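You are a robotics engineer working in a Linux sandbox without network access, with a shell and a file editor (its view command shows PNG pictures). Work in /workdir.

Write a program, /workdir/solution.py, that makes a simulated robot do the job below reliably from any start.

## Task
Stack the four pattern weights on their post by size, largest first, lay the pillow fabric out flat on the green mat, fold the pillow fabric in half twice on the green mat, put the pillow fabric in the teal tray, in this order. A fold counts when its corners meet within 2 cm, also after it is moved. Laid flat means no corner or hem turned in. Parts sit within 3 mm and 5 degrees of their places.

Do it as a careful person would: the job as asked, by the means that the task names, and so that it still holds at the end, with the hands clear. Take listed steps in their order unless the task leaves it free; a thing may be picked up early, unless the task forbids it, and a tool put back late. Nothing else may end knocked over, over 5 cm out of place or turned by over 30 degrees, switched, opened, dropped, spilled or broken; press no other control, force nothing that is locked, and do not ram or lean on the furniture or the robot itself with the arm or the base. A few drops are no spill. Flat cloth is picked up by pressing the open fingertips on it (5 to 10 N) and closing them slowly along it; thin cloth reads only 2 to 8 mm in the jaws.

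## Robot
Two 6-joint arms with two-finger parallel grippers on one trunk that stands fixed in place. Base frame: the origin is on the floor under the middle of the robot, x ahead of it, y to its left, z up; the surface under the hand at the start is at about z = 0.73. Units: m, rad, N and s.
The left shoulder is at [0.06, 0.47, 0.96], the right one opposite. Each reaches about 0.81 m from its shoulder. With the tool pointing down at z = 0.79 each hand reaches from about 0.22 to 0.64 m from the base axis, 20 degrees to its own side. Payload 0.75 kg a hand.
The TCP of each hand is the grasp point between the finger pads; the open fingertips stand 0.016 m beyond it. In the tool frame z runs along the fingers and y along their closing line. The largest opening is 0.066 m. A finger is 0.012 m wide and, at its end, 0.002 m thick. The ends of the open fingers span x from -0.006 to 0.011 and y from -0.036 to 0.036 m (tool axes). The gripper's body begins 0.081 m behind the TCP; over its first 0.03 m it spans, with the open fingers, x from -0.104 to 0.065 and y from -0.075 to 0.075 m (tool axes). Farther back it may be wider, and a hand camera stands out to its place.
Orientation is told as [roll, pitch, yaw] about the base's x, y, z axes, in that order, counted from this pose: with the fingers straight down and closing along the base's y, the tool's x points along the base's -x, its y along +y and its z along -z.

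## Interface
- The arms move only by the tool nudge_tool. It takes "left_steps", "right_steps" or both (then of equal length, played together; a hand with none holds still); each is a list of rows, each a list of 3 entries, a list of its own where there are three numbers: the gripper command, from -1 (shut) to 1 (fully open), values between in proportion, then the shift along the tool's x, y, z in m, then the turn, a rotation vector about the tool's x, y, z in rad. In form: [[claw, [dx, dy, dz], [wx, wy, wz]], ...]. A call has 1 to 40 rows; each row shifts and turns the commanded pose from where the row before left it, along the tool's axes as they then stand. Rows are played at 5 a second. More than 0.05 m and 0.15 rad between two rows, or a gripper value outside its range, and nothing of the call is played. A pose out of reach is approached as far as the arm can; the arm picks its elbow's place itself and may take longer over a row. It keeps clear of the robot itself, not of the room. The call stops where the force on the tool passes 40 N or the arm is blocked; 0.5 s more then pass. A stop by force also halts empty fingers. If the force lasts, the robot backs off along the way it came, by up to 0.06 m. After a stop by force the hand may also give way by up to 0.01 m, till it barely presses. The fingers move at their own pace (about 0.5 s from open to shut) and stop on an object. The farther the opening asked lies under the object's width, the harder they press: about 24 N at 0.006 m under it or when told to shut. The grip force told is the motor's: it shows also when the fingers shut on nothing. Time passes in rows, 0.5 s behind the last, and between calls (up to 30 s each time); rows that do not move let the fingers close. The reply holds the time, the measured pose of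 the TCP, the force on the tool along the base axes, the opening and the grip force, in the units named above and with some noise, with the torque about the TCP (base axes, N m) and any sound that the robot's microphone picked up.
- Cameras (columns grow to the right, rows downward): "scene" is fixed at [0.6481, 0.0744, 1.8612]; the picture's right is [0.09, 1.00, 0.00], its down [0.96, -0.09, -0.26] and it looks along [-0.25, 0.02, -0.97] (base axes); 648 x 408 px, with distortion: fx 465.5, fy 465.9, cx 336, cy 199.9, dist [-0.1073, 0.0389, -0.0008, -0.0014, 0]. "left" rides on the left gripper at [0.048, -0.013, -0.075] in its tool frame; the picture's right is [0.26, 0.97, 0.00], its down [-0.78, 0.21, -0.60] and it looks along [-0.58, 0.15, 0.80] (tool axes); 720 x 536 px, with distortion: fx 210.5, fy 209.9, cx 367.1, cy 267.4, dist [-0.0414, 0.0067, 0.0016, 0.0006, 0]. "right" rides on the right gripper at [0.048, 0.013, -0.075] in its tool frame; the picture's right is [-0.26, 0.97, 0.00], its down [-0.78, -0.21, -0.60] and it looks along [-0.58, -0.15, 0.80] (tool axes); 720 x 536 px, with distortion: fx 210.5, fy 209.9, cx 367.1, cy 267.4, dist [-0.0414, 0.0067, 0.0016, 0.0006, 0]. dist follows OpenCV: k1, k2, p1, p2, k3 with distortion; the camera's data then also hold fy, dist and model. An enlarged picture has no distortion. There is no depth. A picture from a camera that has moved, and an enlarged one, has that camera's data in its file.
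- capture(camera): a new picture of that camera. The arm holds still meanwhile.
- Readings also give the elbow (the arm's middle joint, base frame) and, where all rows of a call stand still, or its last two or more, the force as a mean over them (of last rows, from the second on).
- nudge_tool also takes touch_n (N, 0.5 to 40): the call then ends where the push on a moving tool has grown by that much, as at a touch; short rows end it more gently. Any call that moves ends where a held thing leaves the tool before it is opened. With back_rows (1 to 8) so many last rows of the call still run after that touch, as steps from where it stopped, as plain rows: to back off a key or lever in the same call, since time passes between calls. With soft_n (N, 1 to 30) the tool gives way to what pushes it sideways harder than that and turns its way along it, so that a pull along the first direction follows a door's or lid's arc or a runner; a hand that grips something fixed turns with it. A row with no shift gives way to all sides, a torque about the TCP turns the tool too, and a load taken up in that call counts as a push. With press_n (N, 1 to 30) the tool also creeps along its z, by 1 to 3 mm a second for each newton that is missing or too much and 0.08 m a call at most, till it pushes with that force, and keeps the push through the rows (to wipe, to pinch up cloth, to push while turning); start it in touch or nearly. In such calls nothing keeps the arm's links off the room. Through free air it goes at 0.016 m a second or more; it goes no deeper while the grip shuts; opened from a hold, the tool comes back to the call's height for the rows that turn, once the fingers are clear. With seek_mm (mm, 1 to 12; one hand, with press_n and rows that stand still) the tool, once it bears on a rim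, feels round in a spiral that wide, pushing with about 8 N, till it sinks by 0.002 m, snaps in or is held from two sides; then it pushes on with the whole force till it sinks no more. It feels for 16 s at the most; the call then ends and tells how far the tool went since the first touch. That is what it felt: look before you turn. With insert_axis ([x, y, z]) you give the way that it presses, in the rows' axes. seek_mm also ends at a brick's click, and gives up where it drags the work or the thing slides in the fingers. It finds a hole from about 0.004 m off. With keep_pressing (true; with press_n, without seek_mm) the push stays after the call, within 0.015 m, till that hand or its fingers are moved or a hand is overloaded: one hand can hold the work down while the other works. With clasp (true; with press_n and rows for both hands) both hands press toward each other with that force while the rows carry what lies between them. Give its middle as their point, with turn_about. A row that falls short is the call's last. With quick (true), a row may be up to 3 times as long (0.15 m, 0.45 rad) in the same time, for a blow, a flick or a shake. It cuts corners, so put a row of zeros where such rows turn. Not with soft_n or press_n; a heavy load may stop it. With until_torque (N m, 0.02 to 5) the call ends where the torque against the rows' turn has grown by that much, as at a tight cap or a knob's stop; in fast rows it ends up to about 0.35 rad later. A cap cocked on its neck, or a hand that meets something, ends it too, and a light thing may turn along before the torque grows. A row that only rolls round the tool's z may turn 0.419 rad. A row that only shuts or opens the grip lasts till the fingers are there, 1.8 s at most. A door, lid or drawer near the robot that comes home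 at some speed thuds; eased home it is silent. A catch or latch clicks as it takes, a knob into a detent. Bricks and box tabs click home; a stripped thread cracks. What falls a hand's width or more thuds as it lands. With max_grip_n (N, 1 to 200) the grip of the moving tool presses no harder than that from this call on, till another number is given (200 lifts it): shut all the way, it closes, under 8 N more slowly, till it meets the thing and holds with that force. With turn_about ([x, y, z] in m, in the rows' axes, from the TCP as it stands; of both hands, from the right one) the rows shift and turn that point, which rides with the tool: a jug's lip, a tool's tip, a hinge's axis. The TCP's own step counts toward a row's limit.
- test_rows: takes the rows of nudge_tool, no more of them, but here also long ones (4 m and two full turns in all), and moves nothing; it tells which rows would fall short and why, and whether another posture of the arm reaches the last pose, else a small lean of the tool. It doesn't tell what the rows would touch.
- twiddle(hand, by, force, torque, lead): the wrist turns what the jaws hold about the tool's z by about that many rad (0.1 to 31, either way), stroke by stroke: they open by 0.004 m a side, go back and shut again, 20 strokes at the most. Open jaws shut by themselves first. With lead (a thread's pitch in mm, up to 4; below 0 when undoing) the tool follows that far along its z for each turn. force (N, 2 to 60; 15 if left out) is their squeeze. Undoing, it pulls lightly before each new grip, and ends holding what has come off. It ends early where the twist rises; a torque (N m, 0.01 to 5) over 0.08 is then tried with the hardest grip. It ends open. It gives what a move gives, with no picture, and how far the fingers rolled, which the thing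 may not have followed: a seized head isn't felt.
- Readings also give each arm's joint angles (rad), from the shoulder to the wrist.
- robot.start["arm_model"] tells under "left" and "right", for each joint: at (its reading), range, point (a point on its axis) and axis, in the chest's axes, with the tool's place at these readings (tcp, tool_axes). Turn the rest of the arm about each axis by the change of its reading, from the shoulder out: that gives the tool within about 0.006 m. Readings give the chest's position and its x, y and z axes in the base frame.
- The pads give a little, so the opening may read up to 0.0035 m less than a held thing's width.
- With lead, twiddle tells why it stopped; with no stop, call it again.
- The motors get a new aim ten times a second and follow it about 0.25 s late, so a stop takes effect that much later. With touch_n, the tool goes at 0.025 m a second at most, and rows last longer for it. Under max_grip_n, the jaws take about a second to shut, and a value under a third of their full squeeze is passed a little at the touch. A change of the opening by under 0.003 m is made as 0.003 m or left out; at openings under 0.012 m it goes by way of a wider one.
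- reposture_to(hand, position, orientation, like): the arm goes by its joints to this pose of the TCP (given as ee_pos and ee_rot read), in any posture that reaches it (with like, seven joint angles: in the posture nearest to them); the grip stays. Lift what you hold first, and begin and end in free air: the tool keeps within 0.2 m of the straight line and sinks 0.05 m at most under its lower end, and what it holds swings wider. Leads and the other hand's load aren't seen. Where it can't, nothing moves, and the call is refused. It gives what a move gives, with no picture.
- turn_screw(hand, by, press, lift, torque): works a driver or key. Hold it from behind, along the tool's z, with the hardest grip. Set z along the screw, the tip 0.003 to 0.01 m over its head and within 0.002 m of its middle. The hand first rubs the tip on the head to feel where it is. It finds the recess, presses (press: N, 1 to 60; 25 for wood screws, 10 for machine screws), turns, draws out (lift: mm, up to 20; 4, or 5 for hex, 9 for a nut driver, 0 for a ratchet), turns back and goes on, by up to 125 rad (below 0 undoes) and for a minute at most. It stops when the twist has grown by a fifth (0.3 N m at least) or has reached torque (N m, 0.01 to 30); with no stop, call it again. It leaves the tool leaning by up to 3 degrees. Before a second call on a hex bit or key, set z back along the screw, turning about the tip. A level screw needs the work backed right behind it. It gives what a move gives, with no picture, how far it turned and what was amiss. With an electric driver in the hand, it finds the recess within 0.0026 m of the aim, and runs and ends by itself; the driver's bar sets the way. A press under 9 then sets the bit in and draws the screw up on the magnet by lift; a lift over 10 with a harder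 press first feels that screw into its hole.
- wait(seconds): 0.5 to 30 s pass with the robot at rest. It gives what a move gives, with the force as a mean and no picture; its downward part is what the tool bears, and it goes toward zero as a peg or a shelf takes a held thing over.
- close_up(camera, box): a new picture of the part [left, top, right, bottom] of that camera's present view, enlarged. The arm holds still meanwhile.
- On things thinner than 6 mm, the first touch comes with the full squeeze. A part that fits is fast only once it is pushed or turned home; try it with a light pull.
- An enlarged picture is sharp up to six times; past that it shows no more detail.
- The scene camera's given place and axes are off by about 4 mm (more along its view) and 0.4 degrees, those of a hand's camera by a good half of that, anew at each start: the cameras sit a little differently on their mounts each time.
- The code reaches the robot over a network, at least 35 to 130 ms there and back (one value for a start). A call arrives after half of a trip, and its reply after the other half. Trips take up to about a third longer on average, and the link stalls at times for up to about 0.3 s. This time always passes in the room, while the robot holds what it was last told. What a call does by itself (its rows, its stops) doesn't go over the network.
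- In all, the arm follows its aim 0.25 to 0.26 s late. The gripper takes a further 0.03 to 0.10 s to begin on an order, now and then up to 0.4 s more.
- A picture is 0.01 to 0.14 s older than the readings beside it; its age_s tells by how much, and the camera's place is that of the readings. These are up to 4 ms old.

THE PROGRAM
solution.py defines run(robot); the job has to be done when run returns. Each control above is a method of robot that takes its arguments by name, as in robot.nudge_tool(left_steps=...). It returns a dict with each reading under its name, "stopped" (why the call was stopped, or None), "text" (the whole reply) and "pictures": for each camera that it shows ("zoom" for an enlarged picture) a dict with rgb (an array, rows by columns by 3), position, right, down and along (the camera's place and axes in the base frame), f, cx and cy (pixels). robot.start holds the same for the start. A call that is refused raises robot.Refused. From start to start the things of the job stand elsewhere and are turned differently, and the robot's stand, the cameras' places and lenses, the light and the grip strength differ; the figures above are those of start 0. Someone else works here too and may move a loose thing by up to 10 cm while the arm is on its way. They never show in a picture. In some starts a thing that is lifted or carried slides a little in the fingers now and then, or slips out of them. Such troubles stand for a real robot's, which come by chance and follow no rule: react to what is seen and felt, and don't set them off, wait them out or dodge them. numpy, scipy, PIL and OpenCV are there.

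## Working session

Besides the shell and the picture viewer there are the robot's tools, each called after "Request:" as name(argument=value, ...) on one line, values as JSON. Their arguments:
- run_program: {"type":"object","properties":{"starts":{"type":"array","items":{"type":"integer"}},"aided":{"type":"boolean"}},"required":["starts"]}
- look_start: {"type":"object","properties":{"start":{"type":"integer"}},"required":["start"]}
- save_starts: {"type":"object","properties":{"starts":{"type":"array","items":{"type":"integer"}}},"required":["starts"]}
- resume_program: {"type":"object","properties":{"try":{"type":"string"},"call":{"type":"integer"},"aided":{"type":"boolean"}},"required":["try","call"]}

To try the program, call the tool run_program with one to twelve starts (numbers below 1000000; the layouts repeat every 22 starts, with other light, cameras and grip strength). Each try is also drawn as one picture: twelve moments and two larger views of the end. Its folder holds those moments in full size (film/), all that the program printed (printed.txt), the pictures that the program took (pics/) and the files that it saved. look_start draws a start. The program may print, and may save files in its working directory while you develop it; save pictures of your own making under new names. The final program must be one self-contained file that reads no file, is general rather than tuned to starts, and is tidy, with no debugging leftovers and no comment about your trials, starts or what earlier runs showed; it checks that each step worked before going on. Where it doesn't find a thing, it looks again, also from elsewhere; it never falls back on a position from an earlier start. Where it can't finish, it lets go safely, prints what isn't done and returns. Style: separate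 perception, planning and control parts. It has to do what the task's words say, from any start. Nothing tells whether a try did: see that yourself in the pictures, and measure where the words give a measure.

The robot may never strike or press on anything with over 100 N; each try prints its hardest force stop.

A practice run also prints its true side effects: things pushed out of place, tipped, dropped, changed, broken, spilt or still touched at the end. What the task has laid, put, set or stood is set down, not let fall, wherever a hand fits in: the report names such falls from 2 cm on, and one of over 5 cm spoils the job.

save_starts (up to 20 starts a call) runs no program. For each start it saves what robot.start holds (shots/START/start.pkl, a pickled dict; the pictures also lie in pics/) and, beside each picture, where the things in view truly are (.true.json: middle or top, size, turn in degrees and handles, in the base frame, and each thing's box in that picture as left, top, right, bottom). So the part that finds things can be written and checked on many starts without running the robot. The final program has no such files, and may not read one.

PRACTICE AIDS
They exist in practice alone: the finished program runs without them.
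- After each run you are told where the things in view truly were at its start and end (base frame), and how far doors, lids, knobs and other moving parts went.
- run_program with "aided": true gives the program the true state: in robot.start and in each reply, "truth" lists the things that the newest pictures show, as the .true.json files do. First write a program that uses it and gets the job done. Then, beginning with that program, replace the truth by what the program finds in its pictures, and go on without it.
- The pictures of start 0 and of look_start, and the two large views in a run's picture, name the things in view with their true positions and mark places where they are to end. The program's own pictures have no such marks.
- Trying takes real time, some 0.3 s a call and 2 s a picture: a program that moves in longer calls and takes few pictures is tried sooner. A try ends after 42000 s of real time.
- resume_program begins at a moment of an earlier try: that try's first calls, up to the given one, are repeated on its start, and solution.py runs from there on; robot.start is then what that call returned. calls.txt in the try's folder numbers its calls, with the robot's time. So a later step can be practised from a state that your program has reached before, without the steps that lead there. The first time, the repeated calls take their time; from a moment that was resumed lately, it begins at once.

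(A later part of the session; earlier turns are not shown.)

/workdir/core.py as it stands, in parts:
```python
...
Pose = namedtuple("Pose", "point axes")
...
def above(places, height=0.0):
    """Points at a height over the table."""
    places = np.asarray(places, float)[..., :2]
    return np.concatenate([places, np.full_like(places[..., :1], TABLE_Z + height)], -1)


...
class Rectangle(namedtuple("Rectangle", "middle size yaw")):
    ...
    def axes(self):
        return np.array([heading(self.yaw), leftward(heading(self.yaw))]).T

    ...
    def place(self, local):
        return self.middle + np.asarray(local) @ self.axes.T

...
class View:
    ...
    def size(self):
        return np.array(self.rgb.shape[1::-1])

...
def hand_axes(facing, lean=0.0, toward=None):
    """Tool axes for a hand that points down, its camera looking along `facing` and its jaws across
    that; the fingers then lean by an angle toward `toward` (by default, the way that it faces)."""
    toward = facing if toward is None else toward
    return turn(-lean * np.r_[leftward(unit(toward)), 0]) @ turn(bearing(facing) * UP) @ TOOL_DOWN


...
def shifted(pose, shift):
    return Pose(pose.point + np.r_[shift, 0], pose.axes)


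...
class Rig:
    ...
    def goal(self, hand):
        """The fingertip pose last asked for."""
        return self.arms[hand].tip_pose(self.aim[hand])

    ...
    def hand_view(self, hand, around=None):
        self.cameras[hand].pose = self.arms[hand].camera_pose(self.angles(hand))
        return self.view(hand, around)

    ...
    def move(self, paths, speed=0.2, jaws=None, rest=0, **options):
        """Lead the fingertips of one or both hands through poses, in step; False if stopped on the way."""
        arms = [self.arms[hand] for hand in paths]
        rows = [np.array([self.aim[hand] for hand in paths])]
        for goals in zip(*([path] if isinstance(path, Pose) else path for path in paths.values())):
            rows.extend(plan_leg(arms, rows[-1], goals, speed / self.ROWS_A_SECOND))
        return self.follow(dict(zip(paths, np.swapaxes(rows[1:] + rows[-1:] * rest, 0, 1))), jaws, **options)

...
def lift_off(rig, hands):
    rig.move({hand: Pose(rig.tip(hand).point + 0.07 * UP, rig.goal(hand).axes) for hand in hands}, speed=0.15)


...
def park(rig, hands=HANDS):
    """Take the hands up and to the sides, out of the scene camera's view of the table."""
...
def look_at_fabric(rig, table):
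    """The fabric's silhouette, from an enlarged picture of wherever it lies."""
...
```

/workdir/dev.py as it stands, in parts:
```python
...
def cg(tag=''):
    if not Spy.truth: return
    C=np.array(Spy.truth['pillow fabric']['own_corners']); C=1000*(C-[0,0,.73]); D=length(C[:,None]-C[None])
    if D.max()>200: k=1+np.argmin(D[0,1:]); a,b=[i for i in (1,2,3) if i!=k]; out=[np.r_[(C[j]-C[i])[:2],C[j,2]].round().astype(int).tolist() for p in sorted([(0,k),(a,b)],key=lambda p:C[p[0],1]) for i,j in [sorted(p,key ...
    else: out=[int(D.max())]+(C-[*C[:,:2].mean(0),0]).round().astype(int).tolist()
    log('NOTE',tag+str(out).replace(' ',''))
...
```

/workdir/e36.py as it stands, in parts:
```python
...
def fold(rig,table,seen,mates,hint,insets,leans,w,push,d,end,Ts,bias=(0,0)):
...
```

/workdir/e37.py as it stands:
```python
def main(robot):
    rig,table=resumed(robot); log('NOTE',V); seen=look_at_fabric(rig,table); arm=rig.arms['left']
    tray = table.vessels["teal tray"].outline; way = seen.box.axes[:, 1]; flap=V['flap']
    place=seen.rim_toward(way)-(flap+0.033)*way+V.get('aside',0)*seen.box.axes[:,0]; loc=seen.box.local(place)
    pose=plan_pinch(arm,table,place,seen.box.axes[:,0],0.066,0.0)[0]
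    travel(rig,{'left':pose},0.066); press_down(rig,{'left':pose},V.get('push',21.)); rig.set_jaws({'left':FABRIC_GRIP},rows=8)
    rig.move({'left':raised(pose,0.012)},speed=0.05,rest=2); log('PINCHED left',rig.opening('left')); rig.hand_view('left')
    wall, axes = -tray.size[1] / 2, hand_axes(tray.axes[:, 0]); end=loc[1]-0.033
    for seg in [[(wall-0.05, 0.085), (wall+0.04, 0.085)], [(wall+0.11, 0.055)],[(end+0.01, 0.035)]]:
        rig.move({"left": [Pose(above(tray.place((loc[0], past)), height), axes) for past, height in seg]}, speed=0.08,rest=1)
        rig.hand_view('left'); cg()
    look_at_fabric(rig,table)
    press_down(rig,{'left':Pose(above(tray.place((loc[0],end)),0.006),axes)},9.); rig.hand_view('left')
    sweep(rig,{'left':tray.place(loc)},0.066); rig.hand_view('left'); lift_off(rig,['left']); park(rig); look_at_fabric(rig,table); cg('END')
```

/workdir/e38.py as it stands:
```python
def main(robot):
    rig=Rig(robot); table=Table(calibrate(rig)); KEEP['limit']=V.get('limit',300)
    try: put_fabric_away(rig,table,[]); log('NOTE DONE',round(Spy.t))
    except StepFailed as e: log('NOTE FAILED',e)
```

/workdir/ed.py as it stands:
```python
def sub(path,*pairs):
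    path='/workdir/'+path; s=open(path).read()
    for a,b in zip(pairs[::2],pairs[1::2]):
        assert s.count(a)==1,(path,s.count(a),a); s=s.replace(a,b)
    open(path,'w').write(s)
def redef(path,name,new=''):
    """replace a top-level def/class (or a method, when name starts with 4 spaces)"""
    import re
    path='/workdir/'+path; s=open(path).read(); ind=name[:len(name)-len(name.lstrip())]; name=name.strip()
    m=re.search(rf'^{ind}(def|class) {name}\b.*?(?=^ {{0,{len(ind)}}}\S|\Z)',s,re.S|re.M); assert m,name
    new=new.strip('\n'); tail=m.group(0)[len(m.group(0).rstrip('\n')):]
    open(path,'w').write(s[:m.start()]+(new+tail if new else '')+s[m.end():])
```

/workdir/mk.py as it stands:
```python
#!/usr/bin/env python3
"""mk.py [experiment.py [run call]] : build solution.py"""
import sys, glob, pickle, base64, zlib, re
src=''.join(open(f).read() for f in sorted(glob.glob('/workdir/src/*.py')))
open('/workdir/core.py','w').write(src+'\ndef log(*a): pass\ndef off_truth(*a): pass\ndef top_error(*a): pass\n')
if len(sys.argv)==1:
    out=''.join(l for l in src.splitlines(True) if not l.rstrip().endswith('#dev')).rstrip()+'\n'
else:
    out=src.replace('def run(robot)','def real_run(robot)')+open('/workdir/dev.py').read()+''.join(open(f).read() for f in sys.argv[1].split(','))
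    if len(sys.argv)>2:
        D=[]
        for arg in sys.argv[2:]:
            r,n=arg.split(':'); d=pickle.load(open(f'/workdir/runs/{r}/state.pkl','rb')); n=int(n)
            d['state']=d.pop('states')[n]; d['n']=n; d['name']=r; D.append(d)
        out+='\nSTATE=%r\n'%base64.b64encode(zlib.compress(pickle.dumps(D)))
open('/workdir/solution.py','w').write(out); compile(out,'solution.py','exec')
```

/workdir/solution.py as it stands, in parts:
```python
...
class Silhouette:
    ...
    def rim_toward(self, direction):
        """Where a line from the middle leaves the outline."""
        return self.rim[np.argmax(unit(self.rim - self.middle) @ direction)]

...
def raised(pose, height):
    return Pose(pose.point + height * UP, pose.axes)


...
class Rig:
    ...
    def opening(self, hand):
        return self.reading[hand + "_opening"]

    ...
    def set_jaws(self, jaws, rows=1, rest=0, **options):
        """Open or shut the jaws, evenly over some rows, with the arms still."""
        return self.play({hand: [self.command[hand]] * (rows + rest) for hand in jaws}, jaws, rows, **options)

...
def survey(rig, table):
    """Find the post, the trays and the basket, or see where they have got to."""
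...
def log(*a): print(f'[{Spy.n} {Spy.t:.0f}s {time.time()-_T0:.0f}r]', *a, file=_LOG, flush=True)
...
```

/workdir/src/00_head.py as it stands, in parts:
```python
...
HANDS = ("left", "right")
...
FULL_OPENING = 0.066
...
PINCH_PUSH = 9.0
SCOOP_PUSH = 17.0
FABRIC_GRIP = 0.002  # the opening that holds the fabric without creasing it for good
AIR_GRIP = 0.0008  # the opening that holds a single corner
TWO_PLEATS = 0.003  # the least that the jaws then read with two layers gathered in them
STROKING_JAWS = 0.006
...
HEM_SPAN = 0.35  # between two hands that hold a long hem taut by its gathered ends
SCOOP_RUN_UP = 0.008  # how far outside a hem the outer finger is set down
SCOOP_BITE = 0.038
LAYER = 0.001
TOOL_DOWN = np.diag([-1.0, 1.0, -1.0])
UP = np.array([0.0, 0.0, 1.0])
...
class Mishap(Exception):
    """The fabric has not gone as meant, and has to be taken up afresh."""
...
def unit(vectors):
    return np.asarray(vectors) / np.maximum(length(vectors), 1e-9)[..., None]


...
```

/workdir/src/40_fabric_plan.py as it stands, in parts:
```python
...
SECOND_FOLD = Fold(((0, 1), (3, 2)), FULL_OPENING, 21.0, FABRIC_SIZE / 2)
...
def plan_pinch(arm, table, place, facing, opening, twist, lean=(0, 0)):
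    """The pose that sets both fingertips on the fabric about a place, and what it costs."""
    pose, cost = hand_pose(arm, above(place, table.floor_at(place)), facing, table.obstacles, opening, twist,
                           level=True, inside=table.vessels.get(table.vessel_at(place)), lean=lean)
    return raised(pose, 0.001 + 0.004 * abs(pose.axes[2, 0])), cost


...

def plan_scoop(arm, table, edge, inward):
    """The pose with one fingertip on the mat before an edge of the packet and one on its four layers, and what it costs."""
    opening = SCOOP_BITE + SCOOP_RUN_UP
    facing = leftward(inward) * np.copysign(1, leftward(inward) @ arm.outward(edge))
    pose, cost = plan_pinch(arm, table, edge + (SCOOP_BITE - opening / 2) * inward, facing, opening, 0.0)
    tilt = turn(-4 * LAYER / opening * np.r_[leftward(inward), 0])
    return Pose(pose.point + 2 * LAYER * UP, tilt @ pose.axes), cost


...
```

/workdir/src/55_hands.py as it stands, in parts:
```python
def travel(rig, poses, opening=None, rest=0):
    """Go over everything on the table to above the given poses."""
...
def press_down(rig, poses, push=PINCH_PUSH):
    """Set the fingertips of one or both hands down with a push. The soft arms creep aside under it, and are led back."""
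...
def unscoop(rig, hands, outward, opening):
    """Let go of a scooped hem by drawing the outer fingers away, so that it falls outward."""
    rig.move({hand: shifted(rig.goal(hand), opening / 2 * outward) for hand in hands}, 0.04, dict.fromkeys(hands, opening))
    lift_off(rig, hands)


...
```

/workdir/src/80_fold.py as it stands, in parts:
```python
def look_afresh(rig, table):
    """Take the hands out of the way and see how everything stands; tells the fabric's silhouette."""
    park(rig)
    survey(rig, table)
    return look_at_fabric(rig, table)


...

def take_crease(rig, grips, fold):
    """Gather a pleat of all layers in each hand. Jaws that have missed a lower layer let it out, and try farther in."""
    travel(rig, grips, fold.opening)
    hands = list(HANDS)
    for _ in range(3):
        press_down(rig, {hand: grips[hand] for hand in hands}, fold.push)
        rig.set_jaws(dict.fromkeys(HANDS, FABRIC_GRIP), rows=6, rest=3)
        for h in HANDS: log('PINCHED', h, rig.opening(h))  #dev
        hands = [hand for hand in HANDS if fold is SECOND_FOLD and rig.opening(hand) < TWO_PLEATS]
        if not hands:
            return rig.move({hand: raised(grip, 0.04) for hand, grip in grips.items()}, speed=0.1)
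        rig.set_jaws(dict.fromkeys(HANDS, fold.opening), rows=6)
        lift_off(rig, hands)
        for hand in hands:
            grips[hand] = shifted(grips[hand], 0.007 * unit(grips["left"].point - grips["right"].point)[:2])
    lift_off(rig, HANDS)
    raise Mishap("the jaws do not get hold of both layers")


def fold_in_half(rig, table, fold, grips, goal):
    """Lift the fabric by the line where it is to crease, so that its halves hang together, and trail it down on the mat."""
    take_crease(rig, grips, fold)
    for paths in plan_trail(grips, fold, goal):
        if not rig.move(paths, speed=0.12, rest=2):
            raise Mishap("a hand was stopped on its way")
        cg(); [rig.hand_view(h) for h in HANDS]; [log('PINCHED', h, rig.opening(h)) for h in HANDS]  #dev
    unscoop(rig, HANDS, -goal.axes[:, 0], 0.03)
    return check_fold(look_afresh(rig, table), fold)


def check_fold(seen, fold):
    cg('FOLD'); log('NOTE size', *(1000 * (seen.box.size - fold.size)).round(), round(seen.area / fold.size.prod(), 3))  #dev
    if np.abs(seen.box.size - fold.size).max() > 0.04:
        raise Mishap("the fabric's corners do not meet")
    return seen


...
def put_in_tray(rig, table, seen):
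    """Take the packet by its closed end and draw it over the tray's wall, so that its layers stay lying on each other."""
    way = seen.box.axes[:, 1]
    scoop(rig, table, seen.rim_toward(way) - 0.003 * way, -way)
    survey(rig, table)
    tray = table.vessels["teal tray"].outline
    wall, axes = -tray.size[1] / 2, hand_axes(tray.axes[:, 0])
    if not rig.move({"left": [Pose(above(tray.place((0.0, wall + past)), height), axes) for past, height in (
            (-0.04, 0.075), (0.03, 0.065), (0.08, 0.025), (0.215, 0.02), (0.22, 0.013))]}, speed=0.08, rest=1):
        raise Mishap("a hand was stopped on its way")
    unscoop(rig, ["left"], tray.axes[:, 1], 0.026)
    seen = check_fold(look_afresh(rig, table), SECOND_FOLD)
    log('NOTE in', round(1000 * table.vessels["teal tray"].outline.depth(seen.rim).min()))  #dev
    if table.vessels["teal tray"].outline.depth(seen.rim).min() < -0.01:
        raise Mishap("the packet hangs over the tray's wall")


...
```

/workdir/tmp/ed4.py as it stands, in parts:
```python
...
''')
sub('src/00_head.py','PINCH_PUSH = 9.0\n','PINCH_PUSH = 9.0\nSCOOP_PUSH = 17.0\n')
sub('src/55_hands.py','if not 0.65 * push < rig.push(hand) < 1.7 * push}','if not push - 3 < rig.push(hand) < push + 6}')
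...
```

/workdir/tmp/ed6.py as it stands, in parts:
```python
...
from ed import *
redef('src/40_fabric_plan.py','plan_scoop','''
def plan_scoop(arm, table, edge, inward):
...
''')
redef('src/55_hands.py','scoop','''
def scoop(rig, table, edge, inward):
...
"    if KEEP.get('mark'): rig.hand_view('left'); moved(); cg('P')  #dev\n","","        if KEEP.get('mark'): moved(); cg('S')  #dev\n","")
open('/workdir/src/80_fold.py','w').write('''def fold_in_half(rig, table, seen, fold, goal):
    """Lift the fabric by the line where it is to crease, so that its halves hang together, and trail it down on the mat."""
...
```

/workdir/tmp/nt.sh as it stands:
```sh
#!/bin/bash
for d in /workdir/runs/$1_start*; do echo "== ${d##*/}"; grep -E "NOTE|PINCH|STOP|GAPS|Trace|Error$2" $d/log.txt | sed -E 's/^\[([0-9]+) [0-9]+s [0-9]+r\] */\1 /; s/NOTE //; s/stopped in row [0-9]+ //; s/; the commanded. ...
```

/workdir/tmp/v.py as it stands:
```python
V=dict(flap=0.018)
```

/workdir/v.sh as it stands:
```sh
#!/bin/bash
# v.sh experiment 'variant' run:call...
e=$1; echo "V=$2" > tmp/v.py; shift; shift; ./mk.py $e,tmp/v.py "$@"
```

View /workdir/tmp/a.png

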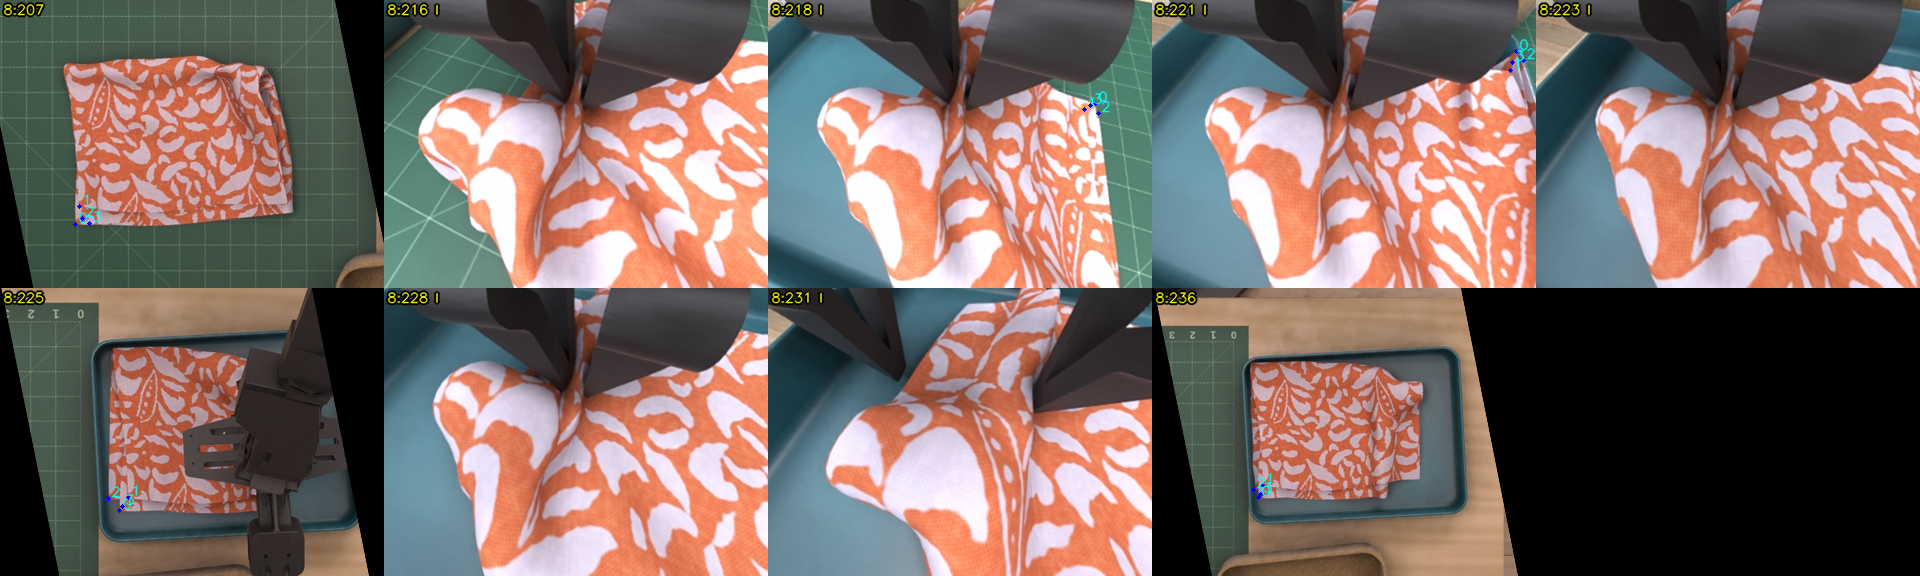

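```bash
cd /workdir; python3 - <<'E'
s=open('e37.py').read()
a=s.index("    wall, axes =")
s=s[:a]+'''    wall, axes = -tray.size[1] / 2, hand_axes(tray.axes[:, 0]); end=wall+V['end']
    for seg in [[(wall-0.05, 0.075), (wall+0.03, 0.07)], [(wall+0.1, 0.035)],[(end, 0.025),(end,0.013)]]:
        rig.move({"left": [Pose(above(tray.place((loc[0], past)), height), axes) for past, height in seg]}, speed=0.08,rest=1)
        rig.hand_view('left'); cg()
    look_at_fabric(rig,table)
    rig.move({'left': shifted(rig.goal('left'), V['out']*tray.axes[:,1])}, 0.03, {'left':V['open']},rest=2); rig.hand_view('left'); lift_off(rig,['left']); rig.hand_view('left'); park(rig); look_at_fabric(rig,table); cg('END')
'''
open('e37.py','w').write(s)
E
./v.sh e37.py 'dict(flap=-0.005,end=0.185,out=0.025,open=0.05)' 066_start8:203
```

```text
(no output)
```

Request:
resume_program(try="066_start8", call=203, aided=true)

```text
start 8: the program ran to its end; ended at 312 s after 27 calls; force stops 0; side effects: none; picture: runs/068_start8/film.png
truly, at the start (base frame, m): weight post middle [0.56, -0.364, 0.772], turned -36.0 degrees; large pattern weight middle [0.422, -0.431, 0.744], turned -90.0 degrees; medium pattern weight middle [0.329, -0.364, 0.744], turned -90.0 degrees; small pattern weight middle [0.329, -0.442, 0.744], turned -90.0 degrees; tiny pattern weight middle [0.407, -0.353, 0.744], turned -172.0 degrees; pillow fabric middle [0.647, 0.311, 0.753], its own corners [[0.718, 0.412, 0.745], [0.546, 0.39, 0.739], [0.56, 0.217, 0.739], [0.761, 0.244, 0.747]], 28% lying open; green mat top [0.475, -0.025, 0.73], turned 90.0 degrees; fabric tray top [0.398, 0.363, 0.734], turned -87.0 degrees; pattern weight tray middle [0.375, -0.401, 0.736], turned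 -90.0 degrees
truly, at the end (base frame, m): weight post middle [0.56, -0.364, 0.772], turned -36.0 degrees; large pattern weight middle [0.422, -0.431, 0.744], turned -90.0 degrees; medium pattern weight middle [0.329, -0.364, 0.744], turned -90.0 degrees; small pattern weight middle [0.329, -0.442, 0.744], turned -90.0 degrees; tiny pattern weight middle [0.407, -0.353, 0.744], turned -172.0 degrees; pillow fabric middle [0.395, 0.363, 0.74], its own corners [[0.478, 0.26, 0.735], [0.462, 0.267, 0.738], [0.465, 0.251, 0.736], [0.475, 0.267, 0.735]], 26% lying open; green mat top [0.475, -0.025, 0.73], turned 90.0 degrees; fabric tray top [0.398, 0.363, 0.734], turned -87.0 degrees; teal tray middle [0.398, 0.363, 0.75], turned -87.0 degrees; pattern weight tray middle [0.375, -0.401, 0.736], turned -90.0 degrees
```

```bash
cd /workdir; for n in 068; do tmp/nt.sh $n ; done; R=0.2 python3 tmp/hv.py 068 4 8:210-300
```

```text
== 068_start8
205 {'flap': -0.005, 'end': 0.185, 'out': 0.025, 'open': 0.05}|214 Pl0.0039|217 [19,[6,-5,1],[-11,3,4],[0,-3,1],[5,5,1]]|219 [20,[9,4,5],[-8,4,14],[-5,-12,1],[4,4,6]]|221 [18,[8,-1,5],[-8,6,8],[-5,-10,6],[5,6,5]]|230 END[18,[8,-1,5],[-8,6,8],[-5,-10,6],[5,6,5]]|
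```

View /workdir/tmp/a.png

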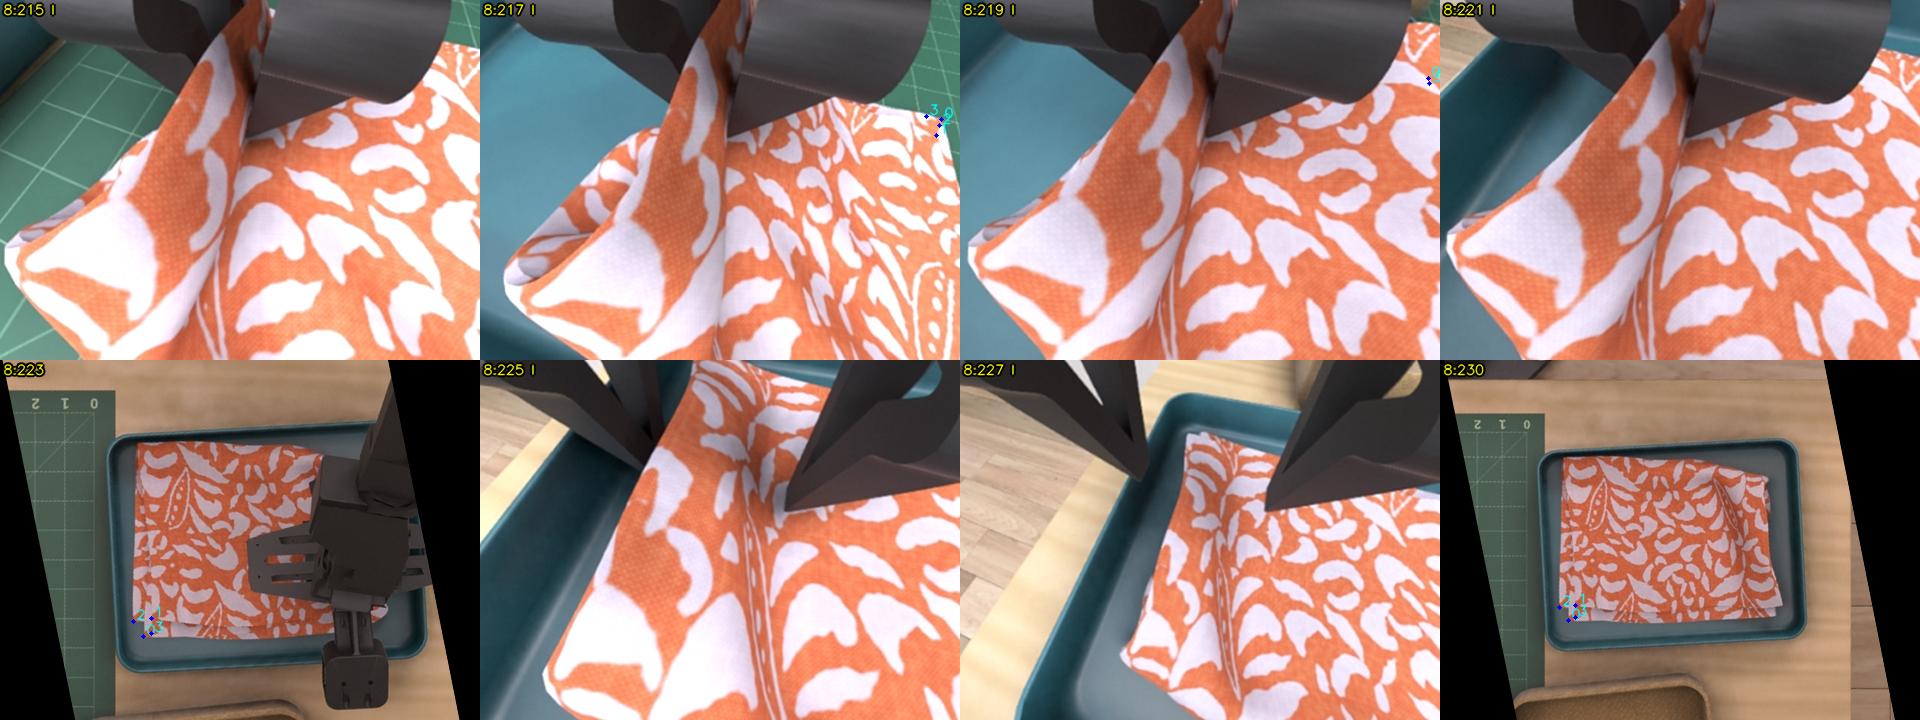

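```bash
cd /workdir; python3 - <<'E'
from ed import *
redef('src/40_fabric_plan.py','plan_scoop','''
def plan_scoop(arm, table, seen):
    """The pose with one fingertip on the mat before the packet's closed end, and the other on its four layers."""
    ahead, way = seen.box.axes.T
    return plan_pinch(arm, table, seen.rim_toward(way) + (0.005 - FULL_OPENING / 2) * way, ahead, FULL_OPENING, 0.0)[0]


def plan_tray_entry(tray):
    """The poses through which the hand draws the packet over the tray's nearer end wall and onto its floor."""
    return [Pose(above(tray.place((0.0, past - tray.size[1] / 2)), height), hand_axes(tray.axes[:, 0])) for past, height in (
        (-0.05, 0.075), (0.03, 0.07), (0.1, 0.035), (0.185, 0.025), (0.185, 0.013))]
''')
redef('src/55_hands.py','scoop')
sub('src/00_head.py','SCOOP_PUSH = 17.0\n','','SCOOP_RUN_UP = 0.008  # how far outside a hem the outer finger is set down\nSCOOP_BITE = 0.038\nLAYER = 0.001\n','',
 'TWO_PLEATS = 0.003  # the least that the jaws then read with two layers gathered in them','FOUR_PLIES = 0.0029  # the least that the jaws then read with four plies between them')
redef('src/80_fold.py','take_crease','''
def take_layers(rig, grips, fold, aside):
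    """Gather all layers in the jaws. Jaws that have missed a lower layer let the rest out, and try a little aside."""
    travel(rig, grips, fold.opening)
    for _ in range(3):
        press_down(rig, grips, fold.push)
        rig.set_jaws(dict.fromkeys(grips, FABRIC_GRIP), rows=7)
        rig.move({hand: raised(grip, 0.012) for hand, grip in grips.items()}, speed=0.05, rest=2)
        for h in grips: log('PINCHED', h, rig.opening(h)); rig.hand_view(h)  #dev
        missed = [hand for hand in grips if fold is SECOND_FOLD and rig.opening(hand) < FOUR_PLIES]
        if not missed:
            return grips
        press_down(rig, grips)
        rig.set_jaws(dict.fromkeys(grips, fold.opening), rows=6)
        lift_off(rig, grips)
        grips = {hand: shifted(grip, aside * (hand in missed)) for hand, grip in grips.items()}
    raise Mishap("the jaws do not get hold of all layers")
''')
sub('src/80_fold.py','    take_crease(rig, grips, fold)\n','    grips = take_layers(rig, grips, fold, 0.007 * unit(grips["left"].point - grips["right"].point)[:2])\n',
 "; [log('PINCHED', h, rig.opening(h)) for h in HANDS]","")
s=open('src/80_fold.py').read(); a=s.index('    way = seen.box.axes[:, 1]\n'); b=s.index('    seen = check_fold(look_afresh(rig, table), SECOND_FOLD)')
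s=s[:a]+'''    take_layers(rig, {"left": plan_scoop(rig.arms["left"], table, seen)}, SECOND_FOLD, -0.004 * seen.box.axes[:, 1])
    survey(rig, table)
    tray = table.vessels["teal tray"].outline
    if not rig.move({"left": plan_tray_entry(tray)}, speed=0.08, rest=1):
        raise Mishap("a hand was stopped on its way")
    unscoop(rig, ["left"], tray.axes[:, 1], 0.05)
'''+s[b:]
open('src/80_fold.py','w').write(s)
E
./v.sh e38.py 'dict(limit=330)'; python3 -m pyflakes solution.py 2>/dev/null | head
```

```text
(no output)
```

Request:
run_program(starts=[0,1,2,3,4,5,6,7,9,10,11,12], aided=true)

```text
start 0: the program ran to its end; ended at 341 s after 228 calls; force stops 0; side effects: none; picture: runs/069_start0/film.png
truly, at the start (base frame, m): weight post middle [0.554, -0.252, 0.772], turned 93.0 degrees; large pattern weight middle [0.424, -0.294, 0.744], turned -69.0 degrees; medium pattern weight middle [0.313, -0.263, 0.744], turned -69.0 degrees; small pattern weight middle [0.332, -0.328, 0.744], turned -79.0 degrees; tiny pattern weight middle [0.396, -0.222, 0.744], turned -69.0 degrees; pillow fabric middle [0.685, 0.479, 0.753], its own corners [[0.739, 0.59, 0.745], [0.573, 0.54, 0.739], [0.615, 0.371, 0.739], [0.809, 0.431, 0.747]], 27% lying open; green mat top [0.475, 0.075, 0.73], turned 90.0 degrees; fabric tray top [0.39, 0.48, 0.734], turned -93.0 degrees; pattern weight tray middle [0.369, -0.283, 0.736], turned -69.0 degrees; teal tray middle [0.39, 0.48, 0.75], turned -93.0 degrees
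truly, at the end (base frame, m): weight post middle [0.554, -0.252, 0.772], turned 93.0 degrees; large pattern weight middle [0.424, -0.294, 0.744], turned -69.0 degrees; medium pattern weight middle [0.313, -0.263, 0.744], turned -69.0 degrees; small pattern weight middle [0.332, -0.328, 0.744], turned -79.0 degrees; tiny pattern weight middle [0.396, -0.222, 0.744], turned -69.0 degrees; pillow fabric middle [0.429, -0.006, 0.747], its own corners [[0.423, -0.202, 0.746], [0.517, 0.078, 0.734], [0.404, 0.206, 0.735], [0.479, -0.171, 0.731]], 30% lying open; green mat top [0.475, 0.075, 0.73], turned 90.0 degrees; fabric tray top [0.39, 0.48, 0.734], turned -93.0 degrees; pattern weight tray middle [0.369, -0.283, 0.736], turned -69.0 degrees; teal tray middle [0.39, 0.48, 0.75], turned -93.0 degrees; remnant basket middle [0.687, 0.476, 0.76], turned -74.0 degrees

start 1: the program ran to its end; ended at 360 s after 251 calls; force stops 0; side effects: none; picture: runs/069_start1/film.png
truly, at the start (base frame, m): weight post middle [0.565, -0.33, 0.772], turned -36.0 degrees; large pattern weight middle [0.407, -0.416, 0.744], turned -94.0 degrees; medium pattern weight middle [0.318, -0.342, 0.744], turned -94.0 degrees; small pattern weight middle [0.332, -0.428, 0.744], turned -92.0 degrees; tiny pattern weight middle [0.412, -0.339, 0.744], turned -94.0 degrees; pillow fabric middle [0.647, 0.384, 0.753], its own corners [[0.761, 0.43, 0.745], [0.605, 0.505, 0.739], [0.523, 0.352, 0.739], [0.706, 0.266, 0.747]], 28% lying open; green mat top [0.475, -0.025, 0.73], turned 90.0 degrees; fabric tray top [0.37, 0.328, 0.734], turned -85.0 degrees; pattern weight tray middle [0.362, -0.383, 0.736], turned -94.0 degrees; teal tray middle [0.37,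 0.328, 0.75], turned -85.0 degrees
truly, at the end (base frame, m): weight post middle [0.565, -0.33, 0.772], turned -36.0 degrees; large pattern weight middle [0.407, -0.416, 0.744], turned -94.0 degrees; medium pattern weight middle [0.318, -0.342, 0.744], turned -94.0 degrees; small pattern weight middle [0.332, -0.428, 0.744], turned -92.0 degrees; tiny pattern weight middle [0.412, -0.339, 0.744], turned -94.0 degrees; pillow fabric middle [0.391, -0.025, 0.74], its own corners [[0.494, -0.144, 0.731], [0.425, 0.04, 0.731], [0.388, 0.217, 0.752], [0.388, -0.117, 0.731]], 30% lying open; green mat top [0.475, -0.025, 0.73], turned 90.0 degrees; fabric tray top [0.372, 0.346, 0.734], turned -82.0 degrees; teal tray middle [0.372, 0.346, 0.75], turned -82.0 degrees; pattern weight tray middle [0.362, -0.383, 0.736], turned -94.0 degrees

start 2: the program ran to its end; ended at 434 s after 311 calls; force stops 0; side effects: none; picture: runs/069_start2/film.png
truly, at the start (base frame, m): weight post middle [0.533, -0.404, 0.772], turned 109.0 degrees; large pattern weight middle [0.398, -0.451, 0.744], turned -98.0 degrees; medium pattern weight middle [0.315, -0.371, 0.744], turned -98.0 degrees; small pattern weight middle [0.305, -0.449, 0.744], turned -98.0 degrees; tiny pattern weight middle [0.409, -0.375, 0.744], turned -98.0 degrees; pillow fabric middle [0.696, 0.342, 0.753], its own corners [[0.748, 0.454, 0.745], [0.583, 0.402, 0.739], [0.628, 0.234, 0.739], [0.82, 0.296, 0.747]], 27% lying open; green mat top [0.475, -0.025, 0.73], turned 90.0 degrees; fabric tray top [0.383, 0.321, 0.734], turned -81.0 degrees; pattern weight tray middle [0.356, -0.415, 0.736], turned -98.0 degrees; teal tray middle [0.383, 0.321, 0.75], turned -81.0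 degrees
truly, at the end (base frame, m): weight post middle [0.533, -0.404, 0.772], turned 109.0 degrees; large pattern weight middle [0.398, -0.451, 0.744], turned -98.0 degrees; medium pattern weight middle [0.315, -0.371, 0.744], turned -98.0 degrees; small pattern weight middle [0.305, -0.449, 0.744], turned -98.0 degrees; tiny pattern weight middle [0.409, -0.375, 0.744], turned -98.0 degrees; pillow fabric middle [0.38, 0.3, 0.74], its own corners [[0.484, 0.22, 0.735], [0.463, 0.222, 0.739], [0.447, 0.203, 0.762], [0.479, 0.218, 0.735]], 29% lying open; green mat top [0.475, -0.025, 0.73], turned 90.0 degrees; fabric tray top [0.383, 0.321, 0.734], turned -81.0 degrees; teal tray middle [0.383, 0.321, 0.75], turned -81.0 degrees; pattern weight tray middle [0.356, -0.415, 0.736], turned -98.0 degrees

start 3: the program ran to its end; ended at 421 s after 328 calls; force stops 0; side effects: none; picture: runs/069_start3/film.png
truly, at the start (base frame, m): weight post middle [0.569, -0.28, 0.772], turned -178.0 degrees; large pattern weight middle [0.437, -0.342, 0.744], turned -105.0 degrees; medium pattern weight middle [0.365, -0.253, 0.744], turned -105.0 degrees; small pattern weight middle [0.331, -0.317, 0.744], turned -63.0 degrees; tiny pattern weight middle [0.457, -0.268, 0.744], turned -105.0 degrees; pillow fabric middle [0.679, 0.483, 0.753], its own corners [[0.743, 0.588, 0.745], [0.573, 0.554, 0.739], [0.599, 0.382, 0.739], [0.798, 0.424, 0.747]], 28% lying open; green mat top [0.475, 0.075, 0.73], turned 90.0 degrees; fabric tray top [0.384, 0.413, 0.734], turned -91.0 degrees; teal tray middle [0.384, 0.413, 0.75], turned -91.0 degrees; pattern weight tray middle [0.399, -0.301, 0.736], turned -105.0 degrees; remnant basket middle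 [0.681, 0.48, 0.76], turned -80.0 degrees
truly, at the end (base frame, m): weight post middle [0.569, -0.28, 0.772], turned -178.0 degrees; large pattern weight middle [0.437, -0.342, 0.744], turned -105.0 degrees; medium pattern weight middle [0.365, -0.253, 0.744], turned -105.0 degrees; small pattern weight middle [0.331, -0.317, 0.744], turned -63.0 degrees; tiny pattern weight middle [0.457, -0.268, 0.744], turned -105.0 degrees; pillow fabric middle [0.431, 0.05, 0.731], its own corners [[0.269, -0.164, 0.731], [0.273, 0.261, 0.731], [0.585, 0.268, 0.731], [0.58, -0.171, 0.731]], 99% lying open; green mat top [0.475, 0.075, 0.73], turned 90.0 degrees; fabric tray top [0.384, 0.413, 0.734], turned -91.0 degrees; pattern weight tray middle [0.399, -0.301, 0.736], turned -105.0 degrees; teal tray middle [0.384, 0.413, 0.75], turned -91.0 degrees

start 4: the program ran to its end; ended at 352 s after 253 calls; force stops 0; side effects: none; picture: runs/069_start4/film.png
truly, at the start (base frame, m): weight post middle [0.562, -0.352, 0.772], turned 2.0 degrees; large pattern weight middle [0.422, -0.427, 0.744], turned 68.0 degrees; medium pattern weight middle [0.327, -0.363, 0.744], turned -77.0 degrees; small pattern weight middle [0.344, -0.439, 0.744], turned -77.0 degrees; tiny pattern weight middle [0.415, -0.334, 0.744], turned -77.0 degrees; pillow fabric middle [0.63, 0.399, 0.753], its own corners [[0.716, 0.488, 0.745], [0.543, 0.493, 0.739], [0.53, 0.319, 0.739], [0.733, 0.315, 0.747]], 27% lying open; green mat top [0.475, -0.025, 0.73], turned 90.0 degrees; fabric tray top [0.368, 0.356, 0.734], turned -88.0 degrees; teal tray middle [0.368, 0.356, 0.75], turned -88.0 degrees; pattern weight tray middle [0.38, -0.39, 0.736], turned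 -77.0 degrees
truly, at the end (base frame, m): weight post middle [0.562, -0.352, 0.772], turned 2.0 degrees; large pattern weight middle [0.422, -0.427, 0.744], turned 68.0 degrees; medium pattern weight middle [0.327, -0.363, 0.744], turned -77.0 degrees; small pattern weight middle [0.344, -0.439, 0.744], turned -77.0 degrees; tiny pattern weight middle [0.415, -0.334, 0.744], turned -77.0 degrees; pillow fabric middle [0.476, -0.056, 0.731], its own corners [[0.323, -0.284, 0.732], [0.318, 0.146, 0.743], [0.622, 0.168, 0.732], [0.618, -0.252, 0.731]], 100% lying open; green mat top [0.475, -0.025, 0.73], turned 90.0 degrees; fabric tray top [0.368, 0.356, 0.734], turned -88.0 degrees; teal tray middle [0.368, 0.356, 0.75], turned -88.0 degrees; pattern weight tray middle [0.38, -0.39, 0.736], turned -77.0 degrees

start 5: the program ran to its end; ended at 337 s after 236 calls; force stops 0; side effects: none; picture: runs/069_start5/film.png
truly, at the start (base frame, m): weight post middle [0.574, -0.277, 0.772], turned -60.0 degrees; large pattern weight middle [0.427, -0.377, 0.744], turned -82.0 degrees; medium pattern weight middle [0.344, -0.328, 0.744], turned -149.0 degrees; small pattern weight middle [0.337, -0.4, 0.744], turned -82.0 degrees; tiny pattern weight middle [0.419, -0.289, 0.744], turned 31.0 degrees; pillow fabric middle [0.681, 0.433, 0.753], its own corners [[0.752, 0.534, 0.745], [0.58, 0.512, 0.739], [0.595, 0.338, 0.739], [0.795, 0.366, 0.747]], 27% lying open; green mat top [0.475, 0.025, 0.73], turned 90.0 degrees; fabric tray top [0.385, 0.411, 0.734], turned -86.0 degrees; pattern weight tray middle [0.377, -0.354, 0.736], turned -82.0 degrees
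truly, at the end (base frame, m): weight post middle [0.574, -0.277, 0.772], turned -60.0 degrees; large pattern weight middle [0.427, -0.377, 0.744], turned -82.0 degrees; medium pattern weight middle [0.344, -0.328, 0.744], turned -149.0 degrees; small pattern weight middle [0.337, -0.4, 0.744], turned -82.0 degrees; tiny pattern weight middle [0.419, -0.289, 0.744], turned 31.0 degrees; pillow fabric middle [0.437, 0.018, 0.739], its own corners [[0.398, -0.22, 0.731], [0.426, 0.063, 0.734], [0.414, 0.199, 0.739], [0.429, -0.076, 0.731]], 42% lying open; green mat top [0.475, 0.025, 0.73], turned 90.0 degrees; fabric tray top [0.385, 0.411, 0.734], turned -86.0 degrees; pattern weight tray middle [0.377, -0.354, 0.736], turned -82.0 degrees; teal tray middle [0.385, 0.411, 0.75], turned -86.0 degrees

start 6: the program ran to its end; ended at 417 s after 311 calls; force stops 0; side effects: none; picture: runs/069_start6/film.png
truly, at the start (base frame, m): weight post middle [0.544, -0.309, 0.772], turned -153.0 degrees; large pattern weight middle [0.416, -0.442, 0.744], turned -94.0 degrees; medium pattern weight middle [0.328, -0.368, 0.744], turned -94.0 degrees; small pattern weight middle [0.325, -0.454, 0.744], turned -151.0 degrees; tiny pattern weight middle [0.421, -0.365, 0.744], turned -94.0 degrees; pillow fabric middle [0.656, 0.328, 0.753], its own corners [[0.773, 0.368, 0.745], [0.621, 0.451, 0.739], [0.53, 0.303, 0.739], [0.709, 0.207, 0.747]], 27% lying open; green mat top [0.475, -0.025, 0.73], turned 90.0 degrees; fabric tray top [0.366, 0.381, 0.734], turned -96.0 degrees; teal tray middle [0.366, 0.381, 0.75], turned -96.0 degrees; pattern weight tray middle [0.371, -0.409, 0.736], turned -94.0 degrees
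truly, at the end (base frame, m): weight post middle [0.544, -0.309, 0.772], turned -153.0 degrees; large pattern weight middle [0.416, -0.442, 0.744], turned -94.0 degrees; medium pattern weight middle [0.328, -0.368, 0.744], turned -94.0 degrees; small pattern weight middle [0.325, -0.454, 0.744], turned -151.0 degrees; tiny pattern weight middle [0.421, -0.365, 0.744], turned -94.0 degrees; pillow fabric middle [0.431, -0.039, 0.732], its own corners [[0.248, 0.16, 0.731], [0.302, -0.261, 0.731], [0.61, -0.241, 0.731], [0.522, 0.152, 0.731]], 96% lying open; green mat top [0.475, -0.025, 0.73], turned 90.0 degrees; fabric tray top [0.366, 0.381, 0.734], turned -96.0 degrees; teal tray middle [0.366, 0.381, 0.75], turned -96.0 degrees; pattern weight tray middle [0.371, -0.409, 0.736], turned -94.0 degrees

start 7: the program ran to its end; ended at 311 s after 207 calls; force stops 0; side effects: none; picture: runs/069_start7/film.png
truly, at the start (base frame, m): weight post middle [0.573, -0.366, 0.772], turned 131.0 degrees; large pattern weight middle [0.403, -0.447, 0.744], turned -94.0 degrees; medium pattern weight middle [0.324, -0.37, 0.744], turned 111.0 degrees; small pattern weight middle [0.325, -0.443, 0.744], turned 1.0 degrees; tiny pattern weight middle [0.408, -0.371, 0.744], turned -94.0 degrees; pillow fabric middle [0.65, 0.318, 0.753], its own corners [[0.746, 0.395, 0.745], [0.574, 0.422, 0.739], [0.54, 0.251, 0.739], [0.741, 0.222, 0.747]], 27% lying open; green mat top [0.475, -0.025, 0.73], turned 90.0 degrees; fabric tray top [0.394, 0.366, 0.734], turned -94.0 degrees; pattern weight tray middle [0.358, -0.414, 0.736], turned -94.0 degrees; teal tray middle [0.394, 0.366, 0.75], turned -94.0 degrees; remnant basket middle [0.65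, 0.315, 0.76], turned -100.0 degrees
truly, at the end (base frame, m): weight post middle [0.573, -0.366, 0.772], turned 131.0 degrees; large pattern weight middle [0.403, -0.447, 0.744], turned -94.0 degrees; medium pattern weight middle [0.324, -0.37, 0.744], turned 111.0 degrees; small pattern weight middle [0.325, -0.443, 0.744], turned 1.0 degrees; tiny pattern weight middle [0.408, -0.371, 0.744], turned -94.0 degrees; pillow fabric middle [0.393, 0.354, 0.74], its own corners [[0.47, 0.24, 0.735], [0.446, 0.245, 0.74], [0.446, 0.236, 0.746], [0.473, 0.27, 0.735]], 27% lying open; green mat top [0.475, -0.025, 0.73], turned 90.0 degrees; fabric tray top [0.394, 0.366, 0.734], turned -94.0 degrees; pattern weight tray middle [0.358, -0.414, 0.736], turned -94.0 degrees; teal tray middle [0.394, 0.366, 0.75], turned -94.0 degrees

start 9: the program ran to its end; ended at 528 s after 385 calls; force stops 0; side effects: none; picture: runs/069_start9/film.png
truly, at the start (base frame, m): weight post middle [0.588, -0.411, 0.772], turned -172.0 degrees; large pattern weight middle [0.381, -0.424, 0.744], turned 70.0 degrees; medium pattern weight middle [0.339, -0.336, 0.744], turned -109.0 degrees; small pattern weight middle [0.313, -0.41, 0.744], turned -109.0 degrees; tiny pattern weight middle [0.429, -0.358, 0.744], turned -109.0 degrees; pillow fabric middle [0.633, 0.353, 0.753], its own corners [[0.741, 0.412, 0.745], [0.577, 0.468, 0.739], [0.514, 0.306, 0.739], [0.706, 0.242, 0.747]], 27% lying open; green mat top [0.475, -0.025, 0.73], turned 90.0 degrees; fabric tray top [0.367, 0.395, 0.734], turned -91.0 degrees; pattern weight tray middle [0.37, -0.387, 0.736], turned -109.0 degrees
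truly, at the end (base frame, m): weight post middle [0.588, -0.411, 0.772], turned -172.0 degrees; large pattern weight middle [0.381, -0.424, 0.744], turned 70.0 degrees; medium pattern weight middle [0.339, -0.336, 0.744], turned -109.0 degrees; small pattern weight middle [0.313, -0.41, 0.744], turned -109.0 degrees; tiny pattern weight middle [0.429, -0.358, 0.744], turned -109.0 degrees; pillow fabric middle [0.37, 0.379, 0.74], its own corners [[0.45, 0.273, 0.738], [0.431, 0.277, 0.738], [0.43, 0.266, 0.753], [0.451, 0.297, 0.735]], 27% lying open; green mat top [0.475, -0.025, 0.73], turned 90.0 degrees; fabric tray top [0.367, 0.395, 0.734], turned -91.0 degrees; teal tray middle [0.367, 0.395, 0.75], turned -91.0 degrees; pattern weight tray middle [0.37, -0.387, 0.736], turned -109.0 degrees

start 10: the program ran to its end; ended at 333 s after 244 calls; force stops 0; side effects: pillow fabric is still touched; picture: runs/069_start10/film.png
truly, at the start (base frame, m): weight post middle [0.583, -0.274, 0.772], turned 79.0 degrees; large pattern weight middle [0.467, -0.388, 0.744], turned -84.0 degrees; medium pattern weight middle [0.367, -0.329, 0.744], turned -84.0 degrees; small pattern weight middle [0.375, -0.407, 0.744], turned -84.0 degrees; tiny pattern weight middle [0.477, -0.314, 0.744], turned 145.0 degrees; pillow fabric middle [0.664, 0.413, 0.753], its own corners [[0.736, 0.513, 0.745], [0.564, 0.493, 0.739], [0.577, 0.319, 0.739], [0.778, 0.345, 0.747]], 27% lying open; green mat top [0.525, 0.025, 0.73], turned 90.0 degrees; fabric tray top [0.407, 0.382, 0.734], turned -88.0 degrees; teal tray middle [0.407, 0.382, 0.75], turned -88.0 degrees; pattern weight tray middle [0.417, -0.363, 0.736], turned -84.0 degrees
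truly, at the end (base frame, m): weight post middle [0.583, -0.274, 0.772], turned 79.0 degrees; large pattern weight middle [0.467, -0.388, 0.744], turned -84.0 degrees; medium pattern weight middle [0.367, -0.329, 0.744], turned -84.0 degrees; small pattern weight middle [0.375, -0.407, 0.744], turned -84.0 degrees; tiny pattern weight middle [0.477, -0.314, 0.744], turned 145.0 degrees; pillow fabric middle [0.487, -0.023, 0.735], its own corners [[0.665, -0.217, 0.734], [0.542, -0.034, 0.732], [0.317, 0.157, 0.736], [0.359, -0.19, 0.752]], 72% lying open; green mat top [0.525, 0.025, 0.73], turned 90.0 degrees; fabric tray top [0.407, 0.382, 0.734], turned -88.0 degrees; pattern weight tray middle [0.417, -0.363, 0.736], turned -84.0 degrees; teal tray middle [0.407, 0.382, 0.75], turned -88.0 degrees

start 11: the program ran to its end; ended at 376 s after 285 calls; force stops 0; side effects: none; picture: runs/069_start11/film.png
truly, at the start (base frame, m): weight post middle [0.55, -0.311, 0.772], turned -159.0 degrees; large pattern weight middle [0.385, -0.442, 0.744], turned -89.0 degrees; medium pattern weight middle [0.291, -0.375, 0.744], turned -89.0 degrees; small pattern weight middle [0.277, -0.453, 0.744], turned -16.0 degrees; tiny pattern weight middle [0.394, -0.366, 0.744], turned 1.0 degrees; pillow fabric middle [0.659, 0.388, 0.753], its own corners [[0.718, 0.496, 0.745], [0.55, 0.454, 0.739], [0.584, 0.284, 0.739], [0.78, 0.334, 0.747]], 27% lying open; green mat top [0.475, -0.025, 0.73], turned 90.0 degrees; fabric tray top [0.379, 0.34, 0.734], turned -80.0 degrees; pattern weight tray middle [0.338, -0.413, 0.736], turned -89.0 degrees; teal tray middle [0.379, 0.34, 0.75], turned -80.0 degrees
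truly, at the end (base frame, m): weight post middle [0.55, -0.311, 0.772], turned -159.0 degrees; large pattern weight middle [0.385, -0.442, 0.744], turned -89.0 degrees; medium pattern weight middle [0.291, -0.375, 0.744], turned -89.0 degrees; small pattern weight middle [0.277, -0.453, 0.744], turned -16.0 degrees; tiny pattern weight middle [0.394, -0.366, 0.744], turned 1.0 degrees; pillow fabric middle [0.511, -0.036, 0.731], its own corners [[0.363, -0.27, 0.731], [0.365, 0.152, 0.731], [0.659, 0.182, 0.732], [0.668, -0.243, 0.731]], 99% lying open; green mat top [0.475, -0.025, 0.73], turned 90.0 degrees; fabric tray top [0.379, 0.34, 0.734], turned -80.0 degrees; teal tray middle [0.379, 0.34, 0.75], turned -80.0 degrees; pattern weight tray middle [0.338, -0.413, 0.736], turned -89.0 degrees

start 12: the program ran to its end; ended at 334 s after 257 calls; force stops 0; side effects: none; picture: runs/069_start12/film.png
truly, at the start (base frame, m): weight post middle [0.611, -0.281, 0.772], turned -6.0 degrees; large pattern weight middle [0.476, -0.364, 0.744], turned -85.0 degrees; medium pattern weight middle [0.377, -0.305, 0.744], turned -85.0 degrees; small pattern weight middle [0.385, -0.383, 0.744], turned -85.0 degrees; tiny pattern weight middle [0.455, -0.307, 0.744], turned 6.0 degrees; pillow fabric middle [0.657, 0.45, 0.753], its own corners [[0.732, 0.547, 0.745], [0.56, 0.533, 0.739], [0.566, 0.359, 0.739], [0.767, 0.377, 0.747]], 27% lying open; green mat top [0.525, 0.025, 0.73], turned 90.0 degrees; fabric tray top [0.406, 0.435, 0.734], turned -88.0 degrees; pattern weight tray middle [0.427, -0.339, 0.736], turned -85.0 degrees; teal tray middle [0.406, 0.435, 0.75], turned -88.0 degrees
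truly, at the end (base frame, m): weight post middle [0.611, -0.281, 0.772], turned -6.0 degrees; large pattern weight middle [0.476, -0.364, 0.744], turned -85.0 degrees; medium pattern weight middle [0.377, -0.305, 0.744], turned -85.0 degrees; small pattern weight middle [0.385, -0.383, 0.744], turned -85.0 degrees; tiny pattern weight middle [0.455, -0.307, 0.744], turned 6.0 degrees; pillow fabric middle [0.509, 0.021, 0.731], its own corners [[0.365, -0.216, 0.731], [0.354, 0.202, 0.731], [0.649, 0.252, 0.731], [0.672, -0.182, 0.732]], 100% lying open; green mat top [0.525, 0.025, 0.73], turned 90.0 degrees; fabric tray top [0.406, 0.435, 0.734], turned -88.0 degrees; pattern weight tray middle [0.427, -0.339, 0.736], turned -85.0 degrees; teal tray middle [0.406, 0.435, 0.75], turned -88.0 degrees
```

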